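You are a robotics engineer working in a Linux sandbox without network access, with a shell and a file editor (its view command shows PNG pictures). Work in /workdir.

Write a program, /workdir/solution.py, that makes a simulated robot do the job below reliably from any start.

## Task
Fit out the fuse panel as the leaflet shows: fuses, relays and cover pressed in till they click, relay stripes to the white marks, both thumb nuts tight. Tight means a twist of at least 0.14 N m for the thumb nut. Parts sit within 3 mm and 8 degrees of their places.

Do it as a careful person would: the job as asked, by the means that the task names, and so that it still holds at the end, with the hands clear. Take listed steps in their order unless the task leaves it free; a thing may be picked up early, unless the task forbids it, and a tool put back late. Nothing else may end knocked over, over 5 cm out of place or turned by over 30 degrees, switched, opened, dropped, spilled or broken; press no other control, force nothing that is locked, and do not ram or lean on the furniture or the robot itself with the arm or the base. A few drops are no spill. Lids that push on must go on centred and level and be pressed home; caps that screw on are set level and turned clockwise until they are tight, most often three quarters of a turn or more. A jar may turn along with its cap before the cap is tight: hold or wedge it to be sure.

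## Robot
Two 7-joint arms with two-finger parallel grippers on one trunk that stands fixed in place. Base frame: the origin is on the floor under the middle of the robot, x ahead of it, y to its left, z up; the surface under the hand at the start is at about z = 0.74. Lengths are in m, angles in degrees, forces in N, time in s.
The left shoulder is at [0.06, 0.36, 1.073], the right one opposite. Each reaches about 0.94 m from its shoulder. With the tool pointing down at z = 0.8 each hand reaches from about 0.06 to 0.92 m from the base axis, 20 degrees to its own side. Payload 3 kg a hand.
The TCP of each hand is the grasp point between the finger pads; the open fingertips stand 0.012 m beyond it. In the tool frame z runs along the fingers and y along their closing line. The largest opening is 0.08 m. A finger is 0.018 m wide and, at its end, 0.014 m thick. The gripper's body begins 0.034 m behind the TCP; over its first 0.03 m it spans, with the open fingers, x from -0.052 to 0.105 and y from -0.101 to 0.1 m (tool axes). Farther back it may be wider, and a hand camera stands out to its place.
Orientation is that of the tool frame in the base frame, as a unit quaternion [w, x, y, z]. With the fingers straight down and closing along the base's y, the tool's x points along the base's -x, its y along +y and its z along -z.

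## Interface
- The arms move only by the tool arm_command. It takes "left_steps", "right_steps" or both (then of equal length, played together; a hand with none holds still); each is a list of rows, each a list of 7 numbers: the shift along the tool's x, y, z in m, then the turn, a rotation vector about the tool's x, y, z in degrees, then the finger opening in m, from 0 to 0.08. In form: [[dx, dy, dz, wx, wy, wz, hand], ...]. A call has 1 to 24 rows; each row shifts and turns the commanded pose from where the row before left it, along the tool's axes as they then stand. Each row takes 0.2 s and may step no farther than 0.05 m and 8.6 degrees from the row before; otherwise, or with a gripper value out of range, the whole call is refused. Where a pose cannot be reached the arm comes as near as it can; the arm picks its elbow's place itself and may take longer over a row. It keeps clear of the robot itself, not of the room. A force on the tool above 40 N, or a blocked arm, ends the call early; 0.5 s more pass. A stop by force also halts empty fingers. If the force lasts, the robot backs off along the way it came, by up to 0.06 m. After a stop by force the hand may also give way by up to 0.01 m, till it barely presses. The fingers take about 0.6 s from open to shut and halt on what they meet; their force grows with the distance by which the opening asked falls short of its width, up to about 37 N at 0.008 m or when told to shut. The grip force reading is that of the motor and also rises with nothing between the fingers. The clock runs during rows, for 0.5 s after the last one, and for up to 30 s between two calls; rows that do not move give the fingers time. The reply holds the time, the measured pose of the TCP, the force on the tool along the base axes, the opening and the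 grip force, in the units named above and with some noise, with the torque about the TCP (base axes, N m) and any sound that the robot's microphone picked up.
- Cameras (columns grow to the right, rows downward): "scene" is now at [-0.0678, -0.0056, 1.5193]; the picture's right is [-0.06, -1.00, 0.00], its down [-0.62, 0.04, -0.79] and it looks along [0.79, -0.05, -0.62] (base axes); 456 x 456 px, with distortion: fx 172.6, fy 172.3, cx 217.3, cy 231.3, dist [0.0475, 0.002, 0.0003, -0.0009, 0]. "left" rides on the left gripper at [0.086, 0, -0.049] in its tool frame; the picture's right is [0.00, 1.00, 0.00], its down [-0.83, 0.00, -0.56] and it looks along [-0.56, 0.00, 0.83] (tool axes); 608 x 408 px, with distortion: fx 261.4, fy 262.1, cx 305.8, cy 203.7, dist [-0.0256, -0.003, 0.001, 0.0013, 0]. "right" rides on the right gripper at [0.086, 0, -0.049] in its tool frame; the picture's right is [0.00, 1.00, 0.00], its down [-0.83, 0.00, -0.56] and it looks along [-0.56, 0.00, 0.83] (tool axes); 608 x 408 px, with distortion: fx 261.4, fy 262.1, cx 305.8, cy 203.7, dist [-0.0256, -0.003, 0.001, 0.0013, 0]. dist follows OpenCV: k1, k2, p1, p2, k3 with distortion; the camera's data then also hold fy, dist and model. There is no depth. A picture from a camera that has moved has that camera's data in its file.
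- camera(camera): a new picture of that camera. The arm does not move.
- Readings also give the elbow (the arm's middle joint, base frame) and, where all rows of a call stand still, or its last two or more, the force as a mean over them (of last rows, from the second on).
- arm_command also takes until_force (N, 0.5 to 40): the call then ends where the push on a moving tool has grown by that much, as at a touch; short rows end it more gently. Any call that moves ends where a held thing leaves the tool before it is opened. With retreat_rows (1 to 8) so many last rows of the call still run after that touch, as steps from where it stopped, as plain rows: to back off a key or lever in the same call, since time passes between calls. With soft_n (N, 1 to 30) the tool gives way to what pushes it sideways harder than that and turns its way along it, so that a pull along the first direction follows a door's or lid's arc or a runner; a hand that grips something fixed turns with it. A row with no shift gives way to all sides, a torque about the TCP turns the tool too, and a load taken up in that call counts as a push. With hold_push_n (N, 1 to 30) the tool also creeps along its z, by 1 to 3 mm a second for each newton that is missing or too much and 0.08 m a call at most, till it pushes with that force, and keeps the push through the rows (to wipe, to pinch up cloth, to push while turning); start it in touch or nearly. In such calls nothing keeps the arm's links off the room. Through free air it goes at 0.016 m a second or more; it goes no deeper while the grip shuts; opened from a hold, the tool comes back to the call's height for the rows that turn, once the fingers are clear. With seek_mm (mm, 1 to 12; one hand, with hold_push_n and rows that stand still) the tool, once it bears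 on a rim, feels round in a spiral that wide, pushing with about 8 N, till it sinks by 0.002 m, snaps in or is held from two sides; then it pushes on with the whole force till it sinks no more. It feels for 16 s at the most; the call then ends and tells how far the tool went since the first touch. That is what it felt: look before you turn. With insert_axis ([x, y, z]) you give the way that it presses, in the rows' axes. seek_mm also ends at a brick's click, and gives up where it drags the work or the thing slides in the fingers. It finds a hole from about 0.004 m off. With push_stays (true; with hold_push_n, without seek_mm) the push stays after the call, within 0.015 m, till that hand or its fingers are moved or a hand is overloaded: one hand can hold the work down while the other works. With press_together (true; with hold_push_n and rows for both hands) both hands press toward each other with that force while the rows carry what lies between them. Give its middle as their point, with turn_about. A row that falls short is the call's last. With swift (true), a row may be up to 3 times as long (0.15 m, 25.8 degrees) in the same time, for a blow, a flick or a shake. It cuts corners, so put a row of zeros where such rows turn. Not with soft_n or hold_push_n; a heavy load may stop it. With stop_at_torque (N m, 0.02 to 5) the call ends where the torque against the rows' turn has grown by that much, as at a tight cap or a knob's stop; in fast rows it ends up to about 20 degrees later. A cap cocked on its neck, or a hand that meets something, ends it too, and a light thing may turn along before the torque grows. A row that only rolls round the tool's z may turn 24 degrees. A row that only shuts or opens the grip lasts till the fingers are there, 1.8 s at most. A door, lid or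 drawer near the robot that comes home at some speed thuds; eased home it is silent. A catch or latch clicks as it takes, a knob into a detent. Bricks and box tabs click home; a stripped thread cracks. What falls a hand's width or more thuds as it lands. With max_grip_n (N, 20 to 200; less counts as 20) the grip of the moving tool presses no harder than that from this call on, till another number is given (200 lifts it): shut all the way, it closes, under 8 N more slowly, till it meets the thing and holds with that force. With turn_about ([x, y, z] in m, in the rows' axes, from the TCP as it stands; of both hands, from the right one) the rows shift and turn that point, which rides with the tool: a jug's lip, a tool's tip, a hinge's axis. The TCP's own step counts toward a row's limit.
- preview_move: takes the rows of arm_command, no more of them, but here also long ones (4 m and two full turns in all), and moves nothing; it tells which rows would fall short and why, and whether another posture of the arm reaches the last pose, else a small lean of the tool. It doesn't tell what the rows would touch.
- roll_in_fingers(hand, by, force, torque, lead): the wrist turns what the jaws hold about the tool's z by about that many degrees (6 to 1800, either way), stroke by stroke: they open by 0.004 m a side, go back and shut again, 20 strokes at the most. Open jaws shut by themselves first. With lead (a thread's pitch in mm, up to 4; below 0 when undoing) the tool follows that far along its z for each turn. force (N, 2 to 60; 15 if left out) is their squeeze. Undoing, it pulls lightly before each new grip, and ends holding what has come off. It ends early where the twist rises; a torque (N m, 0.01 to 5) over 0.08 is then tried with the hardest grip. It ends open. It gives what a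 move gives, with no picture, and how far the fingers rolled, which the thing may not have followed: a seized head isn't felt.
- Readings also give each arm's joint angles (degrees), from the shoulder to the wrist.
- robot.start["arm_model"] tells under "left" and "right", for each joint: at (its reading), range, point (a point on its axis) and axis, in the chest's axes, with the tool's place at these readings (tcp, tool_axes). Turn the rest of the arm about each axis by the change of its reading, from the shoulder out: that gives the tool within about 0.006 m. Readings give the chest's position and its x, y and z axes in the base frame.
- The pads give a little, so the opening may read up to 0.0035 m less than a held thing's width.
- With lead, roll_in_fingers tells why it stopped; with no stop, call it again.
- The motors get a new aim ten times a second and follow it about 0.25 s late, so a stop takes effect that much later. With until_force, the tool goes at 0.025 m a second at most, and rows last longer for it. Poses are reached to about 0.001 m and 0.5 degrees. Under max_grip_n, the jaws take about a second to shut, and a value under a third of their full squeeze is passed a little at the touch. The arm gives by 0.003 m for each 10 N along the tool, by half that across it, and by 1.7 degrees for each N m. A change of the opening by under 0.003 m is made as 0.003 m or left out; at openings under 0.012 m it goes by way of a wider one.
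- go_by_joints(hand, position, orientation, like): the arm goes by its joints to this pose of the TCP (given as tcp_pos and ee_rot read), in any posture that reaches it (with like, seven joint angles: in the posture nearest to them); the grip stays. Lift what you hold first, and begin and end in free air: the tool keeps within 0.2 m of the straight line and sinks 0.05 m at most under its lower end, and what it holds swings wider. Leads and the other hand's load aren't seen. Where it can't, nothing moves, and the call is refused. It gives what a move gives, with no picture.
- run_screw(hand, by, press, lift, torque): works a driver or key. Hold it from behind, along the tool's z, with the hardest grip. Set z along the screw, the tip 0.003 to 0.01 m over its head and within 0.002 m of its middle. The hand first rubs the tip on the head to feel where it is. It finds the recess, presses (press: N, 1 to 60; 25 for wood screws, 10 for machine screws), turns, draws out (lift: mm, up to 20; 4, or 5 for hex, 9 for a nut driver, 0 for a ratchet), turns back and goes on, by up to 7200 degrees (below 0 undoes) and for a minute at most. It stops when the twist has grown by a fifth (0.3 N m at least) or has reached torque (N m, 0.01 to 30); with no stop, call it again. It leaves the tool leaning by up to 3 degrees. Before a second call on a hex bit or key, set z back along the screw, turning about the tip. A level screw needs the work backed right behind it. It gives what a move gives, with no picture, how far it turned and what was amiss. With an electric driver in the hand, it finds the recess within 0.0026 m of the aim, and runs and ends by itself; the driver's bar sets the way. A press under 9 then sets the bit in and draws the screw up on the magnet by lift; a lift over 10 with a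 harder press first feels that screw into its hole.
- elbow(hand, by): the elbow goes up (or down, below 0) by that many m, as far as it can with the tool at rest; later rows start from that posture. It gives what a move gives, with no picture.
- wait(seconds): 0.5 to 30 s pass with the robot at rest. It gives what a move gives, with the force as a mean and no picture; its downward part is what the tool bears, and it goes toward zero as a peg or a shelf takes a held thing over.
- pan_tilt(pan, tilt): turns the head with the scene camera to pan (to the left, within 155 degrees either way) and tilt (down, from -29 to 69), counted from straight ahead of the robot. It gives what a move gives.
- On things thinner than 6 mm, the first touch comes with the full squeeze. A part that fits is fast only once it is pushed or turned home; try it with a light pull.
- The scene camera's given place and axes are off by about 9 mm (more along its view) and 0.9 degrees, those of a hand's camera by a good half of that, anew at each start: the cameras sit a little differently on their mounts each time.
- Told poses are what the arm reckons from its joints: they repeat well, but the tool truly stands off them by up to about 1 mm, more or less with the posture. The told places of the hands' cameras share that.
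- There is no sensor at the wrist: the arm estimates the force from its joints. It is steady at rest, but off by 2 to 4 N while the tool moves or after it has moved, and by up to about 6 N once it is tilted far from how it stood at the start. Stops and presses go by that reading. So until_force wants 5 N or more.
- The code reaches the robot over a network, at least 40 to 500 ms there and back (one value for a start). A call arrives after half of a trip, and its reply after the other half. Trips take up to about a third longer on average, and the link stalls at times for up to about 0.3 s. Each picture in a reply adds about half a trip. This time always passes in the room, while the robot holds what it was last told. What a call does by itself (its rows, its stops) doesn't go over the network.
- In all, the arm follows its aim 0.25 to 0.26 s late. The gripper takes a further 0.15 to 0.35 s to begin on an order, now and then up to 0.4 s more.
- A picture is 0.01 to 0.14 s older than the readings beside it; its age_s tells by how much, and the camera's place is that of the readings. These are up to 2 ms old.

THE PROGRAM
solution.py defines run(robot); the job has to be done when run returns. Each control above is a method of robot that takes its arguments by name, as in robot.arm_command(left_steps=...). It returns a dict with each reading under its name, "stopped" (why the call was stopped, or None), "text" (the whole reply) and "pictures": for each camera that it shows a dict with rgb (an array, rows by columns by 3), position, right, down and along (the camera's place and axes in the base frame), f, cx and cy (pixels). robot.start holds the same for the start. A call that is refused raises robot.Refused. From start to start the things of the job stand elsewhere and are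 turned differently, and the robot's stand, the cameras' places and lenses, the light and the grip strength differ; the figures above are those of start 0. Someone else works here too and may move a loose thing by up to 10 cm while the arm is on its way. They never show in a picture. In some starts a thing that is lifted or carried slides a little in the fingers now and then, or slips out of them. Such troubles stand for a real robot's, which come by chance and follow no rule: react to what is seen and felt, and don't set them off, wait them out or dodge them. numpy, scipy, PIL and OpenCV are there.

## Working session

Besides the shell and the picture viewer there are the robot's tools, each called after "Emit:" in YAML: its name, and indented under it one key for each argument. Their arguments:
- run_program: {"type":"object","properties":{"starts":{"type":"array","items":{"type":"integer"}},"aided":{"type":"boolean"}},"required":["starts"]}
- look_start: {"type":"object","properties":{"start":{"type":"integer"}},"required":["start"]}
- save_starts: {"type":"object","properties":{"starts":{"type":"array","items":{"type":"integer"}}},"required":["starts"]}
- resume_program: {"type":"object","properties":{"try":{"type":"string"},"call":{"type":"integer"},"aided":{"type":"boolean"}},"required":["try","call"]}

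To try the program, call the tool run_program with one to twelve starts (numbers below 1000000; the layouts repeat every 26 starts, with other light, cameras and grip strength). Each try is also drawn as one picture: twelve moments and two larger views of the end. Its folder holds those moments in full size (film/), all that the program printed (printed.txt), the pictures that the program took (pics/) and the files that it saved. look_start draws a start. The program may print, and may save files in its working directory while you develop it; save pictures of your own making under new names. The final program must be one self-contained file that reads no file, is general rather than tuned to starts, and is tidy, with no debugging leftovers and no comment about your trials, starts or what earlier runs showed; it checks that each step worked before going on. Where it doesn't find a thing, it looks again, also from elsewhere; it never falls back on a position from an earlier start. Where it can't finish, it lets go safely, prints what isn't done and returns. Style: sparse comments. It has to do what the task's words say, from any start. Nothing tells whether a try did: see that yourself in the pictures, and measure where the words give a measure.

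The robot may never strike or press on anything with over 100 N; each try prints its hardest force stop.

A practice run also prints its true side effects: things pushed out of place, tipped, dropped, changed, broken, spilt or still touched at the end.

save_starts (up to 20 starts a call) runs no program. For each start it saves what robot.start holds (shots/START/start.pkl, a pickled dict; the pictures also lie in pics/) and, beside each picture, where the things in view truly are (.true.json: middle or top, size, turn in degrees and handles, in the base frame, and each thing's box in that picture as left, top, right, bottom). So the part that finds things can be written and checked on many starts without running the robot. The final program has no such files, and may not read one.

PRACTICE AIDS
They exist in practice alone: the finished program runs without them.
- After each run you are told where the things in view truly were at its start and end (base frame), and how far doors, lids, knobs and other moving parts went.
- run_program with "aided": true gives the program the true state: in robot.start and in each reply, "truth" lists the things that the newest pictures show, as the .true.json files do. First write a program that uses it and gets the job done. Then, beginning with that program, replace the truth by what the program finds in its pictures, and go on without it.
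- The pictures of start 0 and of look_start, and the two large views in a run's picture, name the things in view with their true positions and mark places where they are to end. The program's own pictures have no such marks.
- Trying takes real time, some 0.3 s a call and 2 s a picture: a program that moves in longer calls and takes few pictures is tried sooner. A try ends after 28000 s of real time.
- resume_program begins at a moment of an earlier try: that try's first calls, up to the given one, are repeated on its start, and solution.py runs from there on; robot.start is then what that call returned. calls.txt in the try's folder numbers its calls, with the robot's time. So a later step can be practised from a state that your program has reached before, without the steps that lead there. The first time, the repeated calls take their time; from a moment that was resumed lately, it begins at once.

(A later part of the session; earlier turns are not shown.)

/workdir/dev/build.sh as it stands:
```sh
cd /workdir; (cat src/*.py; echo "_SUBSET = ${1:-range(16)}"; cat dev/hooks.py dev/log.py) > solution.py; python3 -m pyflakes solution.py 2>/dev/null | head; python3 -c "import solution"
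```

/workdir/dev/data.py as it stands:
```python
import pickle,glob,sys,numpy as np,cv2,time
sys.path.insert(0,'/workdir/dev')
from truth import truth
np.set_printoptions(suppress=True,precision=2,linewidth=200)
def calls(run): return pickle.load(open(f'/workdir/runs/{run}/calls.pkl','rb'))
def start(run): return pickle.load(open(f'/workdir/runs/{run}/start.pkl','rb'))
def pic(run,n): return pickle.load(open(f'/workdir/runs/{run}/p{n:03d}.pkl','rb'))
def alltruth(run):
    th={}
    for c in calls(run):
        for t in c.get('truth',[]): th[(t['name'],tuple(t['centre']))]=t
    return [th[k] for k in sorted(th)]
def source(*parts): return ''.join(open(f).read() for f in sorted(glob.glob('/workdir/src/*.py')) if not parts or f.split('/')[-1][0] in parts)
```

View /workdir/tmp/o.png

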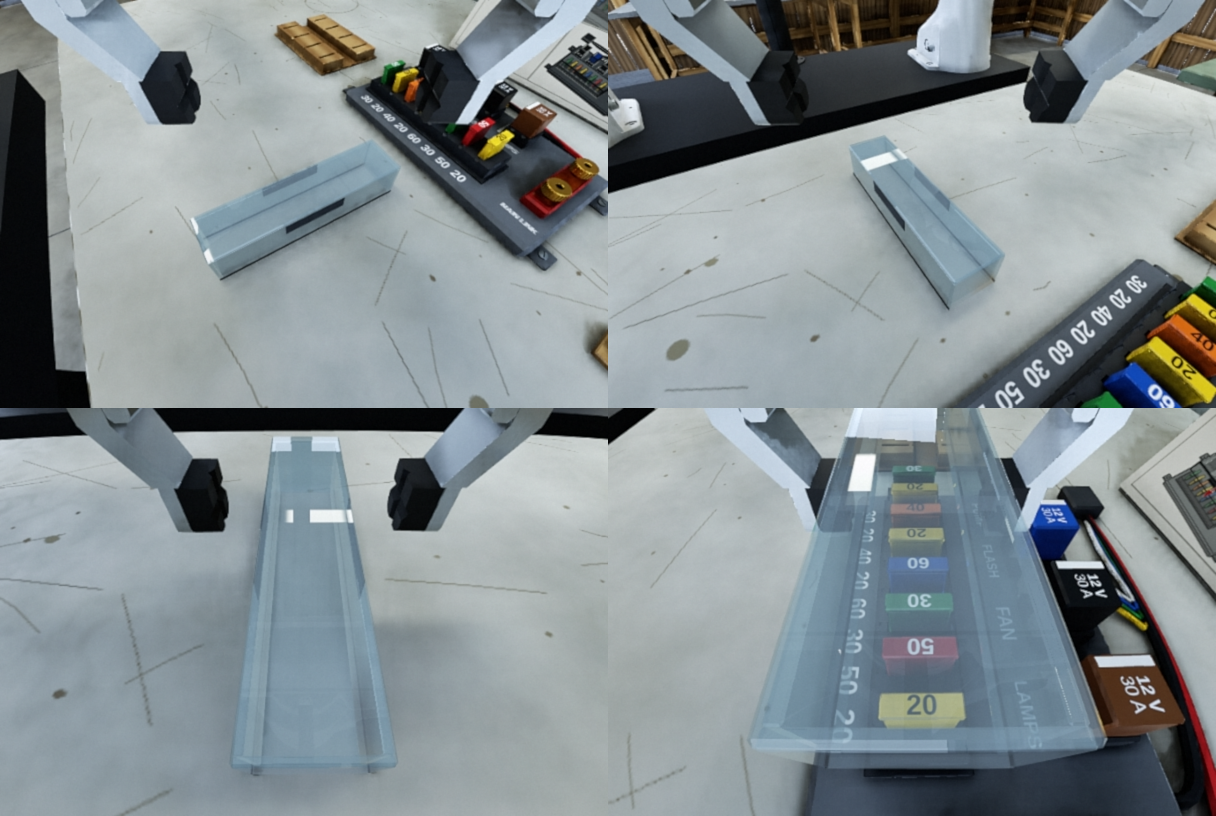

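Emit:
run_program:
  starts: [121,122,123,127,104,110,112,114,111]

```text
start 121: the program ran to its end; ended at 1883 s after 1015 calls; force stops 0; side effects: none; picture: runs/027_start121/film.png
truly, at the start (base frame, m): copper link middle [0.592, -0.203, 0.755], turned 1.0 degrees; green fuse middle [0.894, 0.304, 0.744], turned -157.0 degrees; yellow fuse middle [0.685, 0.229, 0.744], turned 118.0 degrees; orange fuse middle [0.452, 0.177, 0.744], turned -96.0 degrees; yellow fuse middle [0.616, 0.216, 0.745], turned 80.0 degrees; blue fuse middle [0.538, 0.073, 0.744], turned -103.0 degrees; green fuse middle [0.47, 0.073, 0.744], turned 123.0 degrees; red fuse middle [0.753, 0.196, 0.75], turned -44.0 degrees; yellow fuse middle [0.721, 0.481, 0.744], turned 77.0 degrees; black relay middle [0.543, -0.391, 0.753], turned -78.0 degrees; blue relay middle [0.459, -0.096, 0.753], turned -55.0 degrees; black relay middle [0.51, -0.255, 0.753], turned 130.0 degrees; brown relay middle [0.742, -0.146, 0.753], turned -5.0 degrees; thumb nut middle [0.695, -0.443, 0.746], turned -168.0 degrees; thumb nut middle [0.426, -0.227, 0.746], turned -122.0 degrees; fuse cover middle [0.76, 0.34, 0.76], turned -90.0 degrees
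truly, at the end (base frame, m): copper link middle [0.665, -0.067, 0.77], turned -90.0 degrees; green fuse middle [0.631, 0.042, 0.779], turned -90.0 degrees; yellow fuse middle [0.631, 0.13, 0.779], turned 90.0 degrees; orange fuse middle [0.631, 0.108, 0.779], turned 90.0 degrees; yellow fuse middle [0.63, -0.002, 0.779], turned 90.0 degrees; blue fuse middle [0.631, 0.064, 0.779], turned -90.0 degrees; green fuse middle [0.631, 0.152, 0.779], turned 90.0 degrees; red fuse middle [0.631, 0.02, 0.779], turned 90.0 degrees; yellow fuse middle [0.631, 0.086, 0.779], turned 90.0 degrees; black relay middle [0.708, 0.153, 0.778], turned -90.0 degrees; blue relay middle [0.708, 0.103, 0.778], turned -90.0 degrees; black relay middle [0.708, 0.053, 0.778], turned -90.0 degrees; brown relay middle [0.708, 0.003, 0.778], turned -90.0 degrees; thumb nut middle [0.639, -0.067, 0.778], turned 3.0 degrees; thumb nut middle [0.691, -0.067, 0.778], turned -11.0 degrees; fuse cover middle [0.63, 0.075, 0.781], turned -90.0 degrees
The panel is fitted out.

start 122: the program ran to its end; ended at 1756 s after 1040 calls; force stops 0; side effects: none; picture: runs/027_start122/film.png
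truly, at the start (base frame, m): copper link middle [0.6, -0.133, 0.755], turned -3.0 degrees; green fuse middle [0.48, 0.232, 0.744], turned -78.0 degrees; yellow fuse middle [0.399, 0.197, 0.744], turned 112.0 degrees; orange fuse middle [0.524, 0.451, 0.744], turned -126.0 degrees; yellow fuse middle [0.503, 0.291, 0.744], turned -60.0 degrees; blue fuse middle [0.692, 0.516, 0.744], turned 50.0 degrees; green fuse middle [0.838, 0.126, 0.744], turned 97.0 degrees; red fuse middle [0.763, 0.302, 0.744], turned 180.0 degrees; yellow fuse middle [0.643, 0.281, 0.744], turned 122.0 degrees; black relay middle [0.844, -0.153, 0.753], turned 88.0 degrees; blue relay middle [0.821, -0.053, 0.753], turned -94.0 degrees; black relay middle [0.425, -0.084, 0.753], turned -128.0 degrees; brown relay middle [0.519, 0.076, 0.753], turned 180.0 degrees; thumb nut middle [0.783, -0.261, 0.746], turned -9.0 degrees; thumb nut middle [0.843, -0.209, 0.746], turned -149.0 degrees; fuse cover middle [0.854, 0.458, 0.76], turned -58.0 degrees
truly, at the end (base frame, m): copper link middle [0.665, -0.016, 0.77], turned -90.0 degrees; green fuse middle [0.631, 0.202, 0.779], turned -90.0 degrees; yellow fuse middle [0.63, 0.136, 0.779], turned 90.0 degrees; orange fuse middle [0.631, 0.158, 0.779], turned 90.0 degrees; yellow fuse middle [0.631, 0.18, 0.779], turned 90.0 degrees; blue fuse middle [0.63, 0.114, 0.779], turned 90.0 degrees; green fuse middle [0.631, 0.092, 0.779], turned -90.0 degrees; red fuse middle [0.631, 0.07, 0.779], turned 90.0 degrees; yellow fuse middle [0.631, 0.048, 0.779], turned -90.0 degrees; black relay middle [0.708, 0.103, 0.778], turned -90.0 degrees; blue relay middle [0.708, 0.153, 0.778], turned -90.0 degrees; black relay middle [0.708, 0.203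, 0.778], turned -90.0 degrees; brown relay middle [0.708, 0.053, 0.778], turned -90.0 degrees; thumb nut middle [0.639, -0.017, 0.778], turned 156.0 degrees; thumb nut middle [0.691, -0.017, 0.778], turned 50.0 degrees; fuse cover middle [0.63, 0.125, 0.781], turned -90.0 degrees
The panel is fitted out.

start 123: the program ran to its end; ended at 1756 s after 957 calls; force stops 0; side effects: none; picture: runs/027_start123/film.png
truly, at the start (base frame, m): copper link middle [0.569, -0.235, 0.755], turned -12.0 degrees; green fuse middle [0.762, -0.02, 0.748], turned -160.0 degrees; yellow fuse middle [0.688, 0.187, 0.745], turned -31.0 degrees; orange fuse middle [0.606, 0.429, 0.744], turned -76.0 degrees; yellow fuse middle [0.79, 0.201, 0.744], turned 18.0 degrees; blue fuse middle [0.673, 0.413, 0.744], turned 52.0 degrees; green fuse middle [0.537, 0.166, 0.744], turned -108.0 degrees; red fuse middle [0.743, 0.443, 0.744], turned 167.0 degrees; yellow fuse middle [0.413, 0.288, 0.744], turned -45.0 degrees; black relay middle [0.493, -0.067, 0.753], turned -155.0 degrees; blue relay middle [0.849, -0.271, 0.753], turned 172.0 degrees; black relay middle [0.469, -0.38, 0.753], turned -93.0 degrees; brown relay middle [0.82, -0.351, 0.753], turned 4.0 degrees; thumb nut middle [0.794, -0.276, 0.746], turned 56.0 degrees; thumb nut middle [0.503, -0.008, 0.746], turned 150.0 degrees; fuse cover middle [0.847, 0.295, 0.76], turned 156.0 degrees
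truly, at the end (base frame, m): copper link middle [0.665, -0.117, 0.77], turned -90.0 degrees; green fuse middle [0.631, -0.008, 0.779], turned -90.0 degrees; yellow fuse middle [0.631, -0.052, 0.779], turned -90.0 degrees; orange fuse middle [0.631, 0.058, 0.779], turned 90.0 degrees; yellow fuse middle [0.631, 0.036, 0.779], turned -90.0 degrees; blue fuse middle [0.63, 0.014, 0.779], turned 90.0 degrees; green fuse middle [0.631, 0.102, 0.779], turned -90.0 degrees; red fuse middle [0.63, -0.03, 0.779], turned 90.0 degrees; yellow fuse middle [0.631, 0.08, 0.779], turned 90.0 degrees; black relay middle [0.708, 0.003, 0.778], turned -90.0 degrees; blue relay middle [0.708, 0.053, 0.778], turned -90.0 degrees; black relay middle [0.708, 0.103, 0.778], turned -90.0 degrees; brown relay middle [0.708, -0.047, 0.778], turned -90.0 degrees; thumb nut middle [0.639, -0.117, 0.778], turned -129.0 degrees; thumb nut middle [0.691, -0.117, 0.778], turned -110.0 degrees; fuse cover middle [0.63, 0.025, 0.781], turned 90.0 degrees
The panel is fitted out.

start 127: the program ran to its end; ended at 1737 s after 1002 calls; force stops 0; side effects: none; picture: runs/027_start127/film.png
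truly, at the start (base frame, m): copper link middle [0.444, -0.145, 0.755], turned 15.0 degrees; green fuse middle [0.511, 0.095, 0.744], turned -10.0 degrees; yellow fuse middle [0.436, 0.37, 0.744], turned -134.0 degrees; orange fuse middle [0.623, 0.213, 0.745], turned 80.0 degrees; yellow fuse middle [0.791, 0.232, 0.744], turned -180.0 degrees; blue fuse middle [0.545, 0.23, 0.744], turned 137.0 degrees; green fuse middle [0.515, 0.362, 0.744], turned 47.0 degrees; red fuse middle [0.842, 0.32, 0.744], turned -34.0 degrees; yellow fuse middle [0.799, 0.138, 0.748], turned 9.0 degrees; black relay middle [0.792, -0.28, 0.753], turned 174.0 degrees; blue relay middle [0.764, -0.083, 0.753], turned 5.0 degrees; black relay middle [0.791, -0.185, 0.753], turned -105.0 degrees; brown relay middle [0.759, 0.065, 0.757], turned -161.0 degrees; thumb nut middle [0.668, -0.372, 0.746], turned 105.0 degrees; thumb nut middle [0.81, -0.014, 0.746], turned 171.0 degrees; fuse cover middle [0.759, 0.359, 0.76], turned -89.0 degrees
truly, at the end (base frame, m): copper link middle [0.666, -0.067, 0.77], turned -90.0 degrees; green fuse middle [0.631, 0.042, 0.779], turned 90.0 degrees; yellow fuse middle [0.631, 0.13, 0.779], turned 90.0 degrees; orange fuse middle [0.63, 0.108, 0.779], turned 90.0 degrees; yellow fuse middle [0.631, -0.002, 0.779], turned 90.0 degrees; blue fuse middle [0.63, 0.064, 0.779], turned 90.0 degrees; green fuse middle [0.63, 0.152, 0.779], turned 90.0 degrees; red fuse middle [0.631, 0.02, 0.779], turned -90.0 degrees; yellow fuse middle [0.631, 0.086, 0.779], turned -90.0 degrees; black relay middle [0.708, 0.153, 0.778], turned -90.0 degrees; blue relay middle [0.708, 0.103, 0.778], turned -90.0 degrees; black relay middle [0.708, 0.053, 0.778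], turned -90.0 degrees; brown relay middle [0.708, 0.003, 0.778], turned -90.0 degrees; thumb nut middle [0.639, -0.067, 0.778], turned -88.0 degrees; thumb nut middle [0.691, -0.067, 0.778], turned 88.0 degrees; fuse cover middle [0.63, 0.075, 0.781], turned -90.0 degrees
The panel is fitted out.

start 104: the program ran to its end; ended at 1447 s after 894 calls; force stops 0; side effects: none; picture: runs/027_start104/film.png
truly, at the start (base frame, m): copper link middle [0.556, -0.226, 0.755], turned 7.0 degrees; green fuse middle [0.492, 0.102, 0.744], turned -103.0 degrees; yellow fuse middle [0.795, 0.011, 0.749], turned -16.0 degrees; orange fuse middle [0.525, 0.2, 0.744], turned -134.0 degrees; yellow fuse middle [0.45, -0.047, 0.744], turned -106.0 degrees; blue fuse middle [0.464, 0.201, 0.744], turned 6.0 degrees; green fuse middle [0.53, -0.112, 0.744], turned 139.0 degrees; red fuse middle [0.491, 0.023, 0.744], turned 84.0 degrees; yellow fuse middle [0.552, 0.069, 0.744], turned 139.0 degrees; black relay middle [0.796, -0.27, 0.753], turned -111.0 degrees; blue relay middle [0.814, -0.154, 0.753], turned 15.0 degrees; black relay middle [0.674, -0.44, 0.753], turned 157.0 degrees; brown relay middle [0.879, -0.38, 0.753], turned -90.0 degrees; thumb nut middle [0.533, -0.365, 0.746], turned -87.0 degrees; thumb nut middle [0.768, -0.4, 0.746], turned 92.0 degrees; fuse cover middle [0.668, 0.388, 0.76], turned -3.0 degrees
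truly, at the end (base frame, m): copper link middle [0.665, -0.167, 0.77], turned -90.0 degrees; green fuse middle [0.631, 0.052, 0.779], turned -90.0 degrees; yellow fuse middle [0.631, -0.102, 0.779], turned 90.0 degrees; orange fuse middle [0.631, 0.008, 0.779], turned 90.0 degrees; yellow fuse middle [0.631, -0.014, 0.779], turned -90.0 degrees; blue fuse middle [0.631, -0.036, 0.779], turned 90.0 degrees; green fuse middle [0.63, -0.058, 0.779], turned -90.0 degrees; red fuse middle [0.631, -0.08, 0.779], turned 90.0 degrees; yellow fuse middle [0.631, 0.03, 0.779], turned 90.0 degrees; black relay middle [0.708, -0.048, 0.778], turned -90.0 degrees; blue relay middle [0.708, 0.002, 0.779], turned -90.0 degrees; black relay middle [0.708, 0.053, 0.778], turned -90.0 degrees; brown relay middle [0.708, -0.097, 0.778], turned -90.0 degrees; thumb nut middle [0.639, -0.167, 0.778], turned 91.0 degrees; thumb nut middle [0.691, -0.167, 0.778], turned -150.0 degrees; fuse cover middle [0.63, -0.025, 0.781], turned -90.0 degrees
The panel is fitted out.

start 110: the program ran to its end; ended at 1653 s after 895 calls; force stops 0; side effects: none; picture: runs/027_start110/film.png
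truly, at the start (base frame, m): copper link middle [0.457, -0.141, 0.755], turned 7.0 degrees; green fuse middle [0.547, 0.095, 0.744], turned -103.0 degrees; yellow fuse middle [0.483, 0.098, 0.744], turned 116.0 degrees; orange fuse middle [0.778, 0.123, 0.75], turned 176.0 degrees; yellow fuse middle [0.514, 0.173, 0.744], turned -104.0 degrees; blue fuse middle [0.706, 0.485, 0.744], turned -179.0 degrees; green fuse middle [0.527, 0.296, 0.744], turned 3.0 degrees; red fuse middle [0.421, 0.278, 0.744], turned 99.0 degrees; yellow fuse middle [0.743, 0.253, 0.744], turned -35.0 degrees; black relay middle [0.781, -0.113, 0.753], turned -42.0 degrees; blue relay middle [0.52, -0.256, 0.753], turned 174.0 degrees; black relay middle [0.786, -0.011, 0.759], turned -25.0 degrees; brown relay middle [0.775, -0.381, 0.753], turned -126.0 degrees; thumb nut middle [0.598, -0.133, 0.746], turned 12.0 degrees; thumb nut middle [0.677, -0.447, 0.746], turned -147.0 degrees; fuse cover middle [0.864, 0.351, 0.76], turned -139.0 degrees
truly, at the end (base frame, m): copper link middle [0.665, -0.067, 0.77], turned -90.0 degrees; green fuse middle [0.631, 0.042, 0.779], turned 90.0 degrees; yellow fuse middle [0.631, 0.13, 0.779], turned 90.0 degrees; orange fuse middle [0.631, 0.108, 0.779], turned -90.0 degrees; yellow fuse middle [0.631, 0.086, 0.779], turned -90.0 degrees; blue fuse middle [0.631, 0.064, 0.779], turned 90.0 degrees; green fuse middle [0.631, 0.152, 0.779], turned 90.0 degrees; red fuse middle [0.631, 0.02, 0.779], turned 90.0 degrees; yellow fuse middle [0.631, -0.002, 0.779], turned -90.0 degrees; black relay middle [0.708, 0.053, 0.778], turned -90.0 degrees; blue relay middle [0.708, 0.103, 0.779], turned -90.0 degrees; black relay middle [0.708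, 0.152, 0.779], turned -90.0 degrees; brown relay middle [0.708, 0.002, 0.778], turned -90.0 degrees; thumb nut middle [0.691, -0.067, 0.778], turned 133.0 degrees; thumb nut middle [0.639, -0.067, 0.778], turned 19.0 degrees; fuse cover middle [0.63, 0.075, 0.781], turned -90.0 degrees
The panel is fitted out.

start 112: the program ran to its end; ended at 1477 s after 844 calls; force stops 0; side effects: none; picture: runs/027_start112/film.png
truly, at the start (base frame, m): copper link middle [0.577, -0.283, 0.755], turned -29.0 degrees; green fuse middle [0.577, 0.402, 0.744], turned 116.0 degrees; yellow fuse middle [0.649, 0.111, 0.744], turned 61.0 degrees; orange fuse middle [0.503, -0.092, 0.744], turned 153.0 degrees; yellow fuse middle [0.778, 0.306, 0.744], turned 101.0 degrees; blue fuse middle [0.534, -0.033, 0.744], turned -66.0 degrees; green fuse middle [0.706, 0.352, 0.744], turned 180.0 degrees; red fuse middle [0.818, 0.11, 0.744], turned 74.0 degrees; yellow fuse middle [0.534, 0.106, 0.744], turned 144.0 degrees; black relay middle [0.494, -0.401, 0.753], turned -142.0 degrees; blue relay middle [0.506, -0.165, 0.753], turned -1.0 degrees; black relay middle [0.813, -0.242, 0.753], turned 153.0 degrees; brown relay middle [0.657, -0.544, 0.753], turned 107.0 degrees; thumb nut middle [0.75, -0.431, 0.746], turned -83.0 degrees; thumb nut middle [0.804, -0.193, 0.746], turned 67.0 degrees; fuse cover middle [0.87, 0.197, 0.76], turned -2.0 degrees
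truly, at the end (base frame, m): copper link middle [0.666, -0.167, 0.77], turned -90.0 degrees; green fuse middle [0.631, 0.052, 0.779], turned 90.0 degrees; yellow fuse middle [0.63, -0.102, 0.779], turned -90.0 degrees; orange fuse middle [0.631, 0.008, 0.779], turned -90.0 degrees; yellow fuse middle [0.631, -0.014, 0.779], turned 90.0 degrees; blue fuse middle [0.631, -0.036, 0.779], turned 90.0 degrees; green fuse middle [0.63, -0.058, 0.779], turned 90.0 degrees; red fuse middle [0.63, -0.08, 0.779], turned -90.0 degrees; yellow fuse middle [0.631, 0.03, 0.779], turned 90.0 degrees; black relay middle [0.707, 0.053, 0.778], turned -90.0 degrees; blue relay middle [0.708, 0.003, 0.778], turned -90.0 degrees; black relay middle [0.708, -0.047, 0.778], turned -90.0 degrees; brown relay middle [0.708, -0.097, 0.778], turned -90.0 degrees; thumb nut middle [0.639, -0.167, 0.778], turned 76.0 degrees; thumb nut middle [0.691, -0.167, 0.778], turned -151.0 degrees; fuse cover middle [0.63, -0.025, 0.781], turned -90.0 degrees
The panel is fitted out.

start 114: the program ran to its end; ended at 2032 s after 1046 calls; force stops 1, the hardest at 44 N; side effects: none; picture: runs/027_start114/film.png
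truly, at the start (base frame, m): copper link middle [0.512, -0.129, 0.755], turned 17.0 degrees; green fuse middle [0.564, 0.159, 0.744], turned -29.0 degrees; yellow fuse middle [0.93, 0.259, 0.744], turned -10.0 degrees; orange fuse middle [0.47, 0.215, 0.744], turned 39.0 degrees; yellow fuse middle [0.866, 0.221, 0.744], turned -44.0 degrees; blue fuse middle [0.726, 0.156, 0.744], turned 163.0 degrees; green fuse middle [0.613, 0.391, 0.744], turned 73.0 degrees; red fuse middle [0.79, 0.183, 0.744], turned 127.0 degrees; yellow fuse middle [0.539, 0.276, 0.744], turned 98.0 degrees; black relay middle [0.641, -0.271, 0.753], turned 77.0 degrees; blue relay middle [0.63, -0.33, 0.753], turned 49.0 degrees; black relay middle [0.856, -0.223, 0.753], turned -114.0 degrees; brown relay middle [0.699, -0.376, 0.753], turned -31.0 degrees; thumb nut middle [0.856, -0.455, 0.746], turned 91.0 degrees; thumb nut middle [0.545, -0.251, 0.746], turned -10.0 degrees; fuse cover middle [0.795, 0.318, 0.76], turned -87.0 degrees
truly, at the end (base frame, m): copper link middle [0.716, -0.117, 0.77], turned -90.0 degrees; green fuse middle [0.681, -0.008, 0.779], turned -90.0 degrees; yellow fuse middle [0.68, 0.036, 0.779], turned 90.0 degrees; orange fuse middle [0.68, 0.058, 0.779], turned 90.0 degrees; yellow fuse middle [0.68, -0.052, 0.779], turned -90.0 degrees; blue fuse middle [0.68, 0.014, 0.779], turned 90.0 degrees; green fuse middle [0.68, 0.102, 0.779], turned 90.0 degrees; red fuse middle [0.68, -0.03, 0.779], turned 90.0 degrees; yellow fuse middle [0.68, 0.08, 0.779], turned 90.0 degrees; black relay middle [0.758, 0.003, 0.778], turned -90.0 degrees; blue relay middle [0.758, 0.053, 0.778], turned -90.0 degrees; black relay middle [0.758, 0.103, 0.778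], turned -90.0 degrees; brown relay middle [0.758, -0.047, 0.778], turned -90.0 degrees; thumb nut middle [0.689, -0.117, 0.778], turned -98.0 degrees; thumb nut middle [0.741, -0.117, 0.778], turned 117.0 degrees; fuse cover middle [0.68, 0.025, 0.781], turned -90.0 degrees
The panel is fitted out.

start 111: the program ran to its end; ended at 2321 s after 1147 calls; force stops 0; side effects: none; picture: runs/027_start111/film.png
truly, at the start (base frame, m): copper link middle [0.577, -0.276, 0.755], turned 3.0 degrees; green fuse middle [0.827, 0.072, 0.744], turned -108.0 degrees; yellow fuse middle [0.751, 0.156, 0.744], turned -2.0 degrees; orange fuse middle [0.656, 0.173, 0.746], turned -78.0 degrees; yellow fuse middle [0.488, 0.224, 0.744], turned 71.0 degrees; blue fuse middle [0.542, 0.038, 0.744], turned -103.0 degrees; green fuse middle [0.424, 0.066, 0.744], turned 110.0 degrees; red fuse middle [0.777, 0.389, 0.744], turned 131.0 degrees; yellow fuse middle [0.788, -0.024, 0.75], turned -5.0 degrees; black relay middle [0.801, -0.152, 0.753], turned -54.0 degrees; blue relay middle [0.846, -0.267, 0.753], turned -132.0 degrees; black relay middle [0.471, -0.072, 0.753], turned -171.0 degrees; brown relay middle [0.702, -0.381, 0.753], turned -94.0 degrees; thumb nut middle [0.541, -0.381, 0.746], turned 30.0 degrees; thumb nut middle [0.504, -0.026, 0.746], turned -172.0 degrees; fuse cover middle [0.93, 0.301, 0.76], turned -169.0 degrees
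truly, at the end (base frame, m): copper link middle [0.665, -0.117, 0.77], turned -90.0 degrees; green fuse middle [0.631, -0.008, 0.779], turned 90.0 degrees; yellow fuse middle [0.631, 0.08, 0.779], turned 90.0 degrees; orange fuse middle [0.631, 0.058, 0.779], turned 90.0 degrees; yellow fuse middle [0.631, 0.036, 0.779], turned 90.0 degrees; blue fuse middle [0.631, 0.014, 0.779], turned -90.0 degrees; green fuse middle [0.631, 0.102, 0.779], turned 90.0 degrees; red fuse middle [0.631, -0.03, 0.779], turned 90.0 degrees; yellow fuse middle [0.631, -0.052, 0.779], turned 90.0 degrees; black relay middle [0.708, 0.103, 0.778], turned -90.0 degrees; blue relay middle [0.708, 0.053, 0.778], turned -90.0 degrees; black relay middle [0.708, 0.003, 0.778], turned -90.0 degrees; brown relay middle [0.708, -0.047, 0.778], turned -90.0 degrees; thumb nut middle [0.639, -0.117, 0.778], turned -170.0 degrees; thumb nut middle [0.691, -0.117, 0.778], turned -61.0 degrees; fuse cover middle [0.63, 0.025, 0.781], turned -90.0 degrees
The panel is fitted out.
```

```bash
cd /workdir; cd dev; cat > t7.py <<'E'
from data import *
for run in sorted(glob.glob('/workdir/runs/025_*')):
    run=run.split('/')[-1]; cs=calls(run); row=[]
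    for i,c in enumerate(cs):
        if 'stop_at_torque' in c['args']:
            h='left' if 'left_steps' in c['args'] else 'right'
            row.append(f"{abs(c[h+'_moment'][2]-cs[i-1][h+'_moment'][2]):.2f}{'*' if c['stopped'] else ''}")
    print(run,'snaps',sum('snap' in c['text'].partition('heard')[2] for c in cs),'other',{c['text'].partition('heard')[2].split('\n')[0][:20] for c in cs}-{'',': snap'},row)
print([c['stopped'] for c in cs if 'stop_at_torque' in c['args']][-1])
E
./py t7.py; cd ..; sh dev/build.sh
```

```text
025_start11 snaps 13 other {': thud'} ['0.02*', '0.08*', '0.14*', '0.05*']
025_start13 snaps 13 other {': thud'} ['0.04*', '0.09*', '0.32*', '0.18', '0.01*', '0.11*']
025_start16 snaps 13 other set() ['0.19*', '0.20*', '0.10*', '0.04*']
025_start22 snaps 13 other set() ['0.13*', '0.01*', '0.13*', '0.16', '0.24*', '0.35', '0.17*', '0.22', '0.08*', '0.06*']
025_start3 snaps 13 other set() ['0.09*', '0.12*', '0.01*', '0.08*']
025_start4 snaps 13 other set() ['0.01*', '0.03*', '0.32', '0.03*', '0.05*']
025_start5 snaps 13 other set() ['0.12*', '0.06*', '0.00*', '0.02*']
025_start7 snaps 13 other set() ['0.06*', '0.12', '0.04*', '0.00*', '0.13*', '0.20', '0.01*', '0.17', '0.13*', '0.19', '0.04*', '0.15', '0.02*', '0.09', '0.04*', '0.10', '0.07*', '0.02*']
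025_start9 snaps 13 other set() ['0.00*', '0.06*', '0.16*', '0.06*']
stopped in row 2 (right hand): the torque grew by the amount asked; the commanded pose is now the measured one
```

Emit:
run_program:
  starts: [125,106,114,105]
  aided: true

```text
start 125: the program ran to its end; ended at 1959 s after 1058 calls; force stops 0; side effects: none; picture: runs/028_start125/film.png
truly, at the start (base frame, m): copper link middle [0.56, -0.245, 0.755], turned -18.0 degrees; green fuse middle [0.504, -0.07, 0.744], turned 164.0 degrees; yellow fuse middle [0.487, 0.295, 0.744], turned 167.0 degrees; orange fuse middle [0.717, 0.294, 0.744], turned -77.0 degrees; yellow fuse middle [0.799, 0.082, 0.747], turned 7.0 degrees; blue fuse middle [0.691, 0.191, 0.747], turned 4.0 degrees; green fuse middle [0.776, 0.017, 0.752], turned -116.0 degrees; red fuse middle [0.763, 0.188, 0.744], turned -62.0 degrees; yellow fuse middle [0.692, 0.459, 0.744], turned 112.0 degrees; black relay middle [0.57, -0.388, 0.753], turned -67.0 degrees; blue relay middle [0.8, -0.471, 0.753], turned -150.0 degrees; black relay middle [0.789, -0.214, 0.753], turned 74.0 degrees; brown relay middle [0.546, -0.147, 0.753], turned -54.0 degrees; thumb nut middle [0.783, -0.156, 0.746], turned -48.0 degrees; thumb nut middle [0.648, -0.417, 0.746], turned -167.0 degrees; fuse cover middle [0.828, 0.378, 0.76], turned -72.0 degrees
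truly, at the end (base frame, m): copper link middle [0.665, -0.117, 0.77], turned -90.0 degrees; green fuse middle [0.631, 0.102, 0.779], turned -90.0 degrees; yellow fuse middle [0.631, 0.036, 0.779], turned 90.0 degrees; orange fuse middle [0.631, 0.058, 0.779], turned 90.0 degrees; yellow fuse middle [0.63, -0.052, 0.779], turned 90.0 degrees; blue fuse middle [0.631, 0.014, 0.779], turned 90.0 degrees; green fuse middle [0.631, -0.008, 0.779], turned 90.0 degrees; red fuse middle [0.631, -0.03, 0.779], turned 90.0 degrees; yellow fuse middle [0.631, 0.08, 0.779], turned 90.0 degrees; black relay middle [0.708, 0.003, 0.778], turned -90.0 degrees; blue relay middle [0.708, 0.053, 0.778], turned -90.0 degrees; black relay middle [0.708, 0.103, 0.778], turned -90.0 degrees; brown relay middle [0.708, -0.047, 0.778], turned -90.0 degrees; thumb nut middle [0.639, -0.117, 0.778], turned 116.0 degrees; thumb nut middle [0.691, -0.117, 0.778], turned -32.0 degrees; fuse cover middle [0.63, 0.025, 0.781], turned -90.0 degrees
The panel is fitted out.
EV lay_; lay_; lay_; red fuse 7@583 press_in: it sits badly in the fingers; lay_; red fuse 7@651 press_in: it did not go home; lay_; yellow fuse 8@759 press_in: it sits badly in the fingers; lay_

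start 106: the program ran to its end; ended at 2231 s after 1100 calls; force stops 1, the hardest at 40 N; side effects: none; picture: runs/028_start106/film.png
truly, at the start (base frame, m): copper link middle [0.584, -0.275, 0.755], turned 2.0 degrees; green fuse middle [0.426, 0.223, 0.744], turned 34.0 degrees; yellow fuse middle [0.759, 0.058, 0.748], turned 68.0 degrees; orange fuse middle [0.755, 0.267, 0.744], turned -53.0 degrees; yellow fuse middle [0.832, 0.253, 0.744], turned -2.0 degrees; blue fuse middle [0.599, 0.161, 0.747], turned 99.0 degrees; green fuse middle [0.756, 0.113, 0.744], turned 97.0 degrees; red fuse middle [0.5, 0.102, 0.744], turned -155.0 degrees; yellow fuse middle [0.497, 0.19, 0.744], turned -51.0 degrees; black relay middle [0.51, -0.172, 0.753], turned -68.0 degrees; blue relay middle [0.676, -0.422, 0.753], turned -81.0 degrees; black relay middle [0.785, -0.049, 0.759], turned -8.0 degrees; brown relay middle [0.512, 0.015, 0.753], turned -5.0 degrees; thumb nut middle [0.436, -0.309, 0.746], turned 34.0 degrees; thumb nut middle [0.47, -0.062, 0.746], turned -56.0 degrees; fuse cover middle [0.932, 0.332, 0.76], turned 163.0 degrees
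truly, at the end (base frame, m): copper link middle [0.666, -0.117, 0.77], turned -90.0 degrees; yellow fuse middle [0.631, 0.036, 0.779], turned -90.0 degrees; orange fuse middle [0.631, 0.058, 0.779], turned 90.0 degrees; yellow fuse middle [0.631, -0.052, 0.779], turned 90.0 degrees; blue fuse middle [0.631, 0.014, 0.779], turned -90.0 degrees; green fuse middle [0.631, -0.008, 0.779], turned 90.0 degrees; red fuse middle [0.631, -0.03, 0.779], turned 90.0 degrees; yellow fuse middle [0.631, 0.08, 0.779], turned 90.0 degrees; black relay middle [0.708, 0.103, 0.778], turned -90.0 degrees; blue relay middle [0.708, 0.053, 0.778], turned -90.0 degrees; black relay middle [0.708, 0.003, 0.778], turned -90.0 degrees; brown relay middle [0.708, -0.047, 0.778], turned -90.0 degrees; thumb nut middle [0.639, -0.117, 0.778], turned 178.0 degrees; thumb nut middle [0.691, -0.117, 0.778], turned 30.0 degrees; fuse cover middle [0.63, 0.025, 0.781], turned -90.0 degrees; link rest middle [0.583, -0.275, 0.747], turned -88.0 degrees
The panel is fitted out.
EV drag; drag; black relay 1@88 pick: the jaws missed it; drag; lay_; black relay 1@162 pick: the jaws missed it; lay_; green fuse 1@369 pick: it has moved; lay_; lay_; lay_; lay_

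start 114: the program ran to its end; ended at 2268 s after 1185 calls; force stops 1, the hardest at 41 N; side effects: none; picture: runs/028_start114/film.png
truly, at the start (base frame, m): copper link middle [0.512, -0.129, 0.755], turned 17.0 degrees; green fuse middle [0.564, 0.159, 0.744], turned -29.0 degrees; yellow fuse middle [0.93, 0.259, 0.744], turned -10.0 degrees; orange fuse middle [0.47, 0.215, 0.744], turned 39.0 degrees; yellow fuse middle [0.866, 0.221, 0.744], turned -44.0 degrees; blue fuse middle [0.726, 0.156, 0.744], turned 163.0 degrees; green fuse middle [0.613, 0.391, 0.744], turned 73.0 degrees; red fuse middle [0.79, 0.183, 0.744], turned 127.0 degrees; yellow fuse middle [0.539, 0.276, 0.744], turned 98.0 degrees; black relay middle [0.641, -0.271, 0.753], turned 77.0 degrees; blue relay middle [0.63, -0.33, 0.753], turned 49.0 degrees; black relay middle [0.856, -0.223, 0.753], turned -114.0 degrees; brown relay middle [0.699, -0.376, 0.753], turned -31.0 degrees; thumb nut middle [0.856, -0.455, 0.746], turned 91.0 degrees; thumb nut middle [0.545, -0.251, 0.746], turned -10.0 degrees; fuse cover middle [0.795, 0.318, 0.76], turned -87.0 degrees
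truly, at the end (base frame, m): copper link middle [0.716, -0.117, 0.77], turned -90.0 degrees; green fuse middle [0.681, -0.008, 0.779], turned -90.0 degrees; yellow fuse middle [0.68, -0.052, 0.779], turned 90.0 degrees; orange fuse middle [0.68, 0.058, 0.779], turned 90.0 degrees; yellow fuse middle [0.68, 0.036, 0.779], turned -90.0 degrees; blue fuse middle [0.68, 0.014, 0.779], turned -90.0 degrees; green fuse middle [0.68, 0.102, 0.779], turned 90.0 degrees; red fuse middle [0.681, -0.03, 0.779], turned 90.0 degrees; yellow fuse middle [0.68, 0.08, 0.779], turned 90.0 degrees; black relay middle [0.757, 0.002, 0.778], turned -90.0 degrees; blue relay middle [0.758, 0.053, 0.778], turned -90.0 degrees; black relay middle [0.757, 0.103, 0.778], turned -90.0 degrees; brown relay middle [0.758, -0.047, 0.779], turned -90.0 degrees; thumb nut middle [0.689, -0.117, 0.778], turned 30.0 degrees; thumb nut middle [0.741, -0.117, 0.778], turned 119.0 degrees; fuse cover middle [0.68, 0.025, 0.781], turned -90.0 degrees
The panel is fitted out.
EV lay_; green fuse 1@265 press_in: it slipped out of the fingers; yellow fuse 2@333 pick: it has moved; lay_; lay_; lay_; blue fuse 5@620 press_in: it sits badly in the fingers; lay_; lay_; thumb nut 1@885 screw_on: it slipped out of the fingers

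start 105: the program ran to its end; ended at 1930 s after 1041 calls; force stops 0; side effects: none; picture: runs/028_start105/film.png
truly, at the start (base frame, m): copper link middle [0.643, -0.185, 0.755], turned 4.0 degrees; green fuse middle [0.59, -0.004, 0.744], turned 97.0 degrees; yellow fuse middle [0.903, 0.247, 0.744], turned -16.0 degrees; orange fuse middle [0.743, 0.276, 0.763], turned 94.0 degrees; yellow fuse middle [0.6, 0.448, 0.744], turned -74.0 degrees; blue fuse middle [0.482, 0.074, 0.744], turned 0.0 degrees; green fuse middle [0.541, 0.342, 0.744], turned -127.0 degrees; red fuse middle [0.75, 0.209, 0.746], turned 166.0 degrees; yellow fuse middle [0.585, 0.054, 0.744], turned -174.0 degrees; black relay middle [0.82, 0.064, 0.761], turned -40.0 degrees; blue relay middle [0.472, -0.318, 0.753], turned 35.0 degrees; black relay middle [0.575, -0.313, 0.753], turned -140.0 degrees; brown relay middle [0.828, -0.116, 0.753], turned -82.0 degrees; thumb nut middle [0.546, -0.007, 0.746], turned 9.0 degrees; thumb nut middle [0.719, -0.122, 0.746], turned 13.0 degrees; fuse cover middle [0.823, 0.418, 0.76], turned -72.0 degrees
truly, at the end (base frame, m): copper link middle [0.715, -0.066, 0.77], turned -91.0 degrees; green fuse middle [0.68, 0.042, 0.779], turned 90.0 degrees; yellow fuse middle [0.68, -0.002, 0.779], turned 90.0 degrees; orange fuse middle [0.681, 0.108, 0.779], turned 90.0 degrees; yellow fuse middle [0.68, 0.13, 0.779], turned -90.0 degrees; blue fuse middle [0.68, 0.064, 0.779], turned 90.0 degrees; green fuse middle [0.68, 0.152, 0.779], turned 90.0 degrees; red fuse middle [0.681, 0.02, 0.779], turned -90.0 degrees; yellow fuse middle [0.681, 0.086, 0.779], turned 90.0 degrees; black relay middle [0.758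, 0.053, 0.778], turned -90.0 degrees; blue relay middle [0.758, 0.103, 0.778], turned -90.0 degrees; black relay middle [0.758, 0.153, 0.778], turned -90.0 degrees; brown relay middle [0.758, 0.003, 0.778], turned -90.0 degrees; thumb nut middle [0.741, -0.067, 0.778], turned -103.0 degrees; thumb nut middle [0.689, -0.067, 0.778], turned 114.0 degrees; fuse cover middle [0.68, 0.075, 0.781], turned -90.0 degrees
The panel is fitted out.
EV black relay 3@140 lay_down: it slipped out of the fingers; lay_; yellow fuse 2@324 hand_over: it slipped out of the fingers; lay_; lay_; yellow fuse 8@630 hand_over: it slipped out of the fingers; lay_; lay_
```

```bash
cd /workdir; cp final_026.py solution.py; cmp solution.py final_026.py && echo restored
```

```text
restored
```

```bash
cd /workdir && cmp solution.py final_026.py && echo same && wc -l solution.py && grep "passed its limit" runs/028_*/trace.txt | cut -c1-400 | head; ls runs | tail -30
```

```text
same
2017 solution.py
runs/028_start106/trace.txt:[54]   arm_co l 1 0.0  t 126.1 [0.7582, 0.1087, 0.7617] F [-1.5, -0.5, -1.1] Mz -0.07 w 0.0102 q [20, 59, 0, 73, 0, 48, 34]  stopped in row 1 (left hand): the force on the tool passed its limit at 40 N (the readings are from after the stop); the commanded pose is now the measured one
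runs/028_start114/trace.txt:[668]   arm_co r 18 0.0 {'until_force': 34} t 1279.2 [0.68, 0.0169, 0.8025] F [2.6, -0.4, 0.8] Mz 0.13 w 0.0281 q [26, 50, 6, 85, 3, 42, -62]  heard: snap | stopped in row 11 (right hand): the force on the tool passed its limit at 41 N (the readings are from after the stop); the commanded pose is now the measured one
025_start13
025_start16
025_start22
025_start3
025_start4
025_start5
025_start7
025_start9
026_start105
026_start106
026_start116
026_start118
026_start119
026_start124
026_start125
026_start128
026_start129
027_start104
027_start110
027_start111
027_start112
027_start114
027_start121
027_start122
027_start123
027_start127
028_start105
028_start106
028_start114
028_start125
```

```bash
cd /workdir && ls src && grep -n "def " solution.py | wc -l && grep -n -i "nut" solution.py | head -80
```

```text
a_head.py
b_arm.py
c_shapes.py
d_view.py
e_find.py
f_plan.py
g_job.py
201
1:"""Fit out the fuse panel: four relays, eight fuses, the main link with its thumb nuts, the cover.
484:NUT = Shape(Piece((-10.2, 10.2), (-10.2, 10.2), (-4.5, 4.5), 'brass', 0.6, 20),
486:NUT.areas[NUT.face_owner > 1] *= 2
888:        self.usual = {'fuse': 1.15, 'relay': 0.7, 'nut': 0.75}.get(self.family, 0.55)
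916:THUMB_NUT = Kind('thumb nut', NUT, [UPRIGHT, LYING], range(0, 360, 30), turn(X, [0, 180]),
920:THUMB_NUT.body = NUT
1171:        sideways, upward = {'link': (2 * MM, 2.5 * MM), 'nut': (3.5 * MM, 13 * MM)}.get(self.kind.family, (0.01, 0.014))
1183:    *[Seat(f'thumb nut {i + 1}', THUMB_NUT, (*stud, 40.5), 0, 8, 10, 5, 1.4) for i, stud in enumerate(STUDS)],
1203:    offsets = {'nut': [0], 'link': [0, 8, -8], 'cover': [22, -22, 60, -60]}.get(
1263:    if kind is THUMB_NUT:
1289:        if degrees_from(load.pose[2, 2]) > (4 if kind is THUMB_NUT else 16):
1296:        if kind is THUMB_NUT:
1327:        widths = np.where(kind is THUMB_NUT, 2 * half[1], 2 * (y * (x < 0.011) * (z < 0.0126)).max(1))
1514:NUT_WIDTH = 19.5 * MM
1515:THREAD = 2200  # degrees that run a nut down its stud, with some to spare
1868:        """Turn the nut onto its stud till it stands a light pull, then run it down."""
1882:        """Strokes with a light grip, which slips on a seated nut; then slow ones with the full grip, by torque."""
1888:            start, holding = arm.pose, abs(arm.width - NUT_WIDTH) < 4 * MM
1890:            arm.grip(NUT_WIDTH + 0.009)
1893:                raise Setback('the nut is not on its stud')
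1904:                arm.grip(NUT_WIDTH + 0.009)
1919:                    if seat.kind is THUMB_NUT:
1921:                        arm.grip(NUT_WIDTH + 0.009)
1943:        fitting = {MAIN_LINK: self.lay_link, THUMB_NUT: self.screw_on}.get(seat.kind, self.press_in)
```

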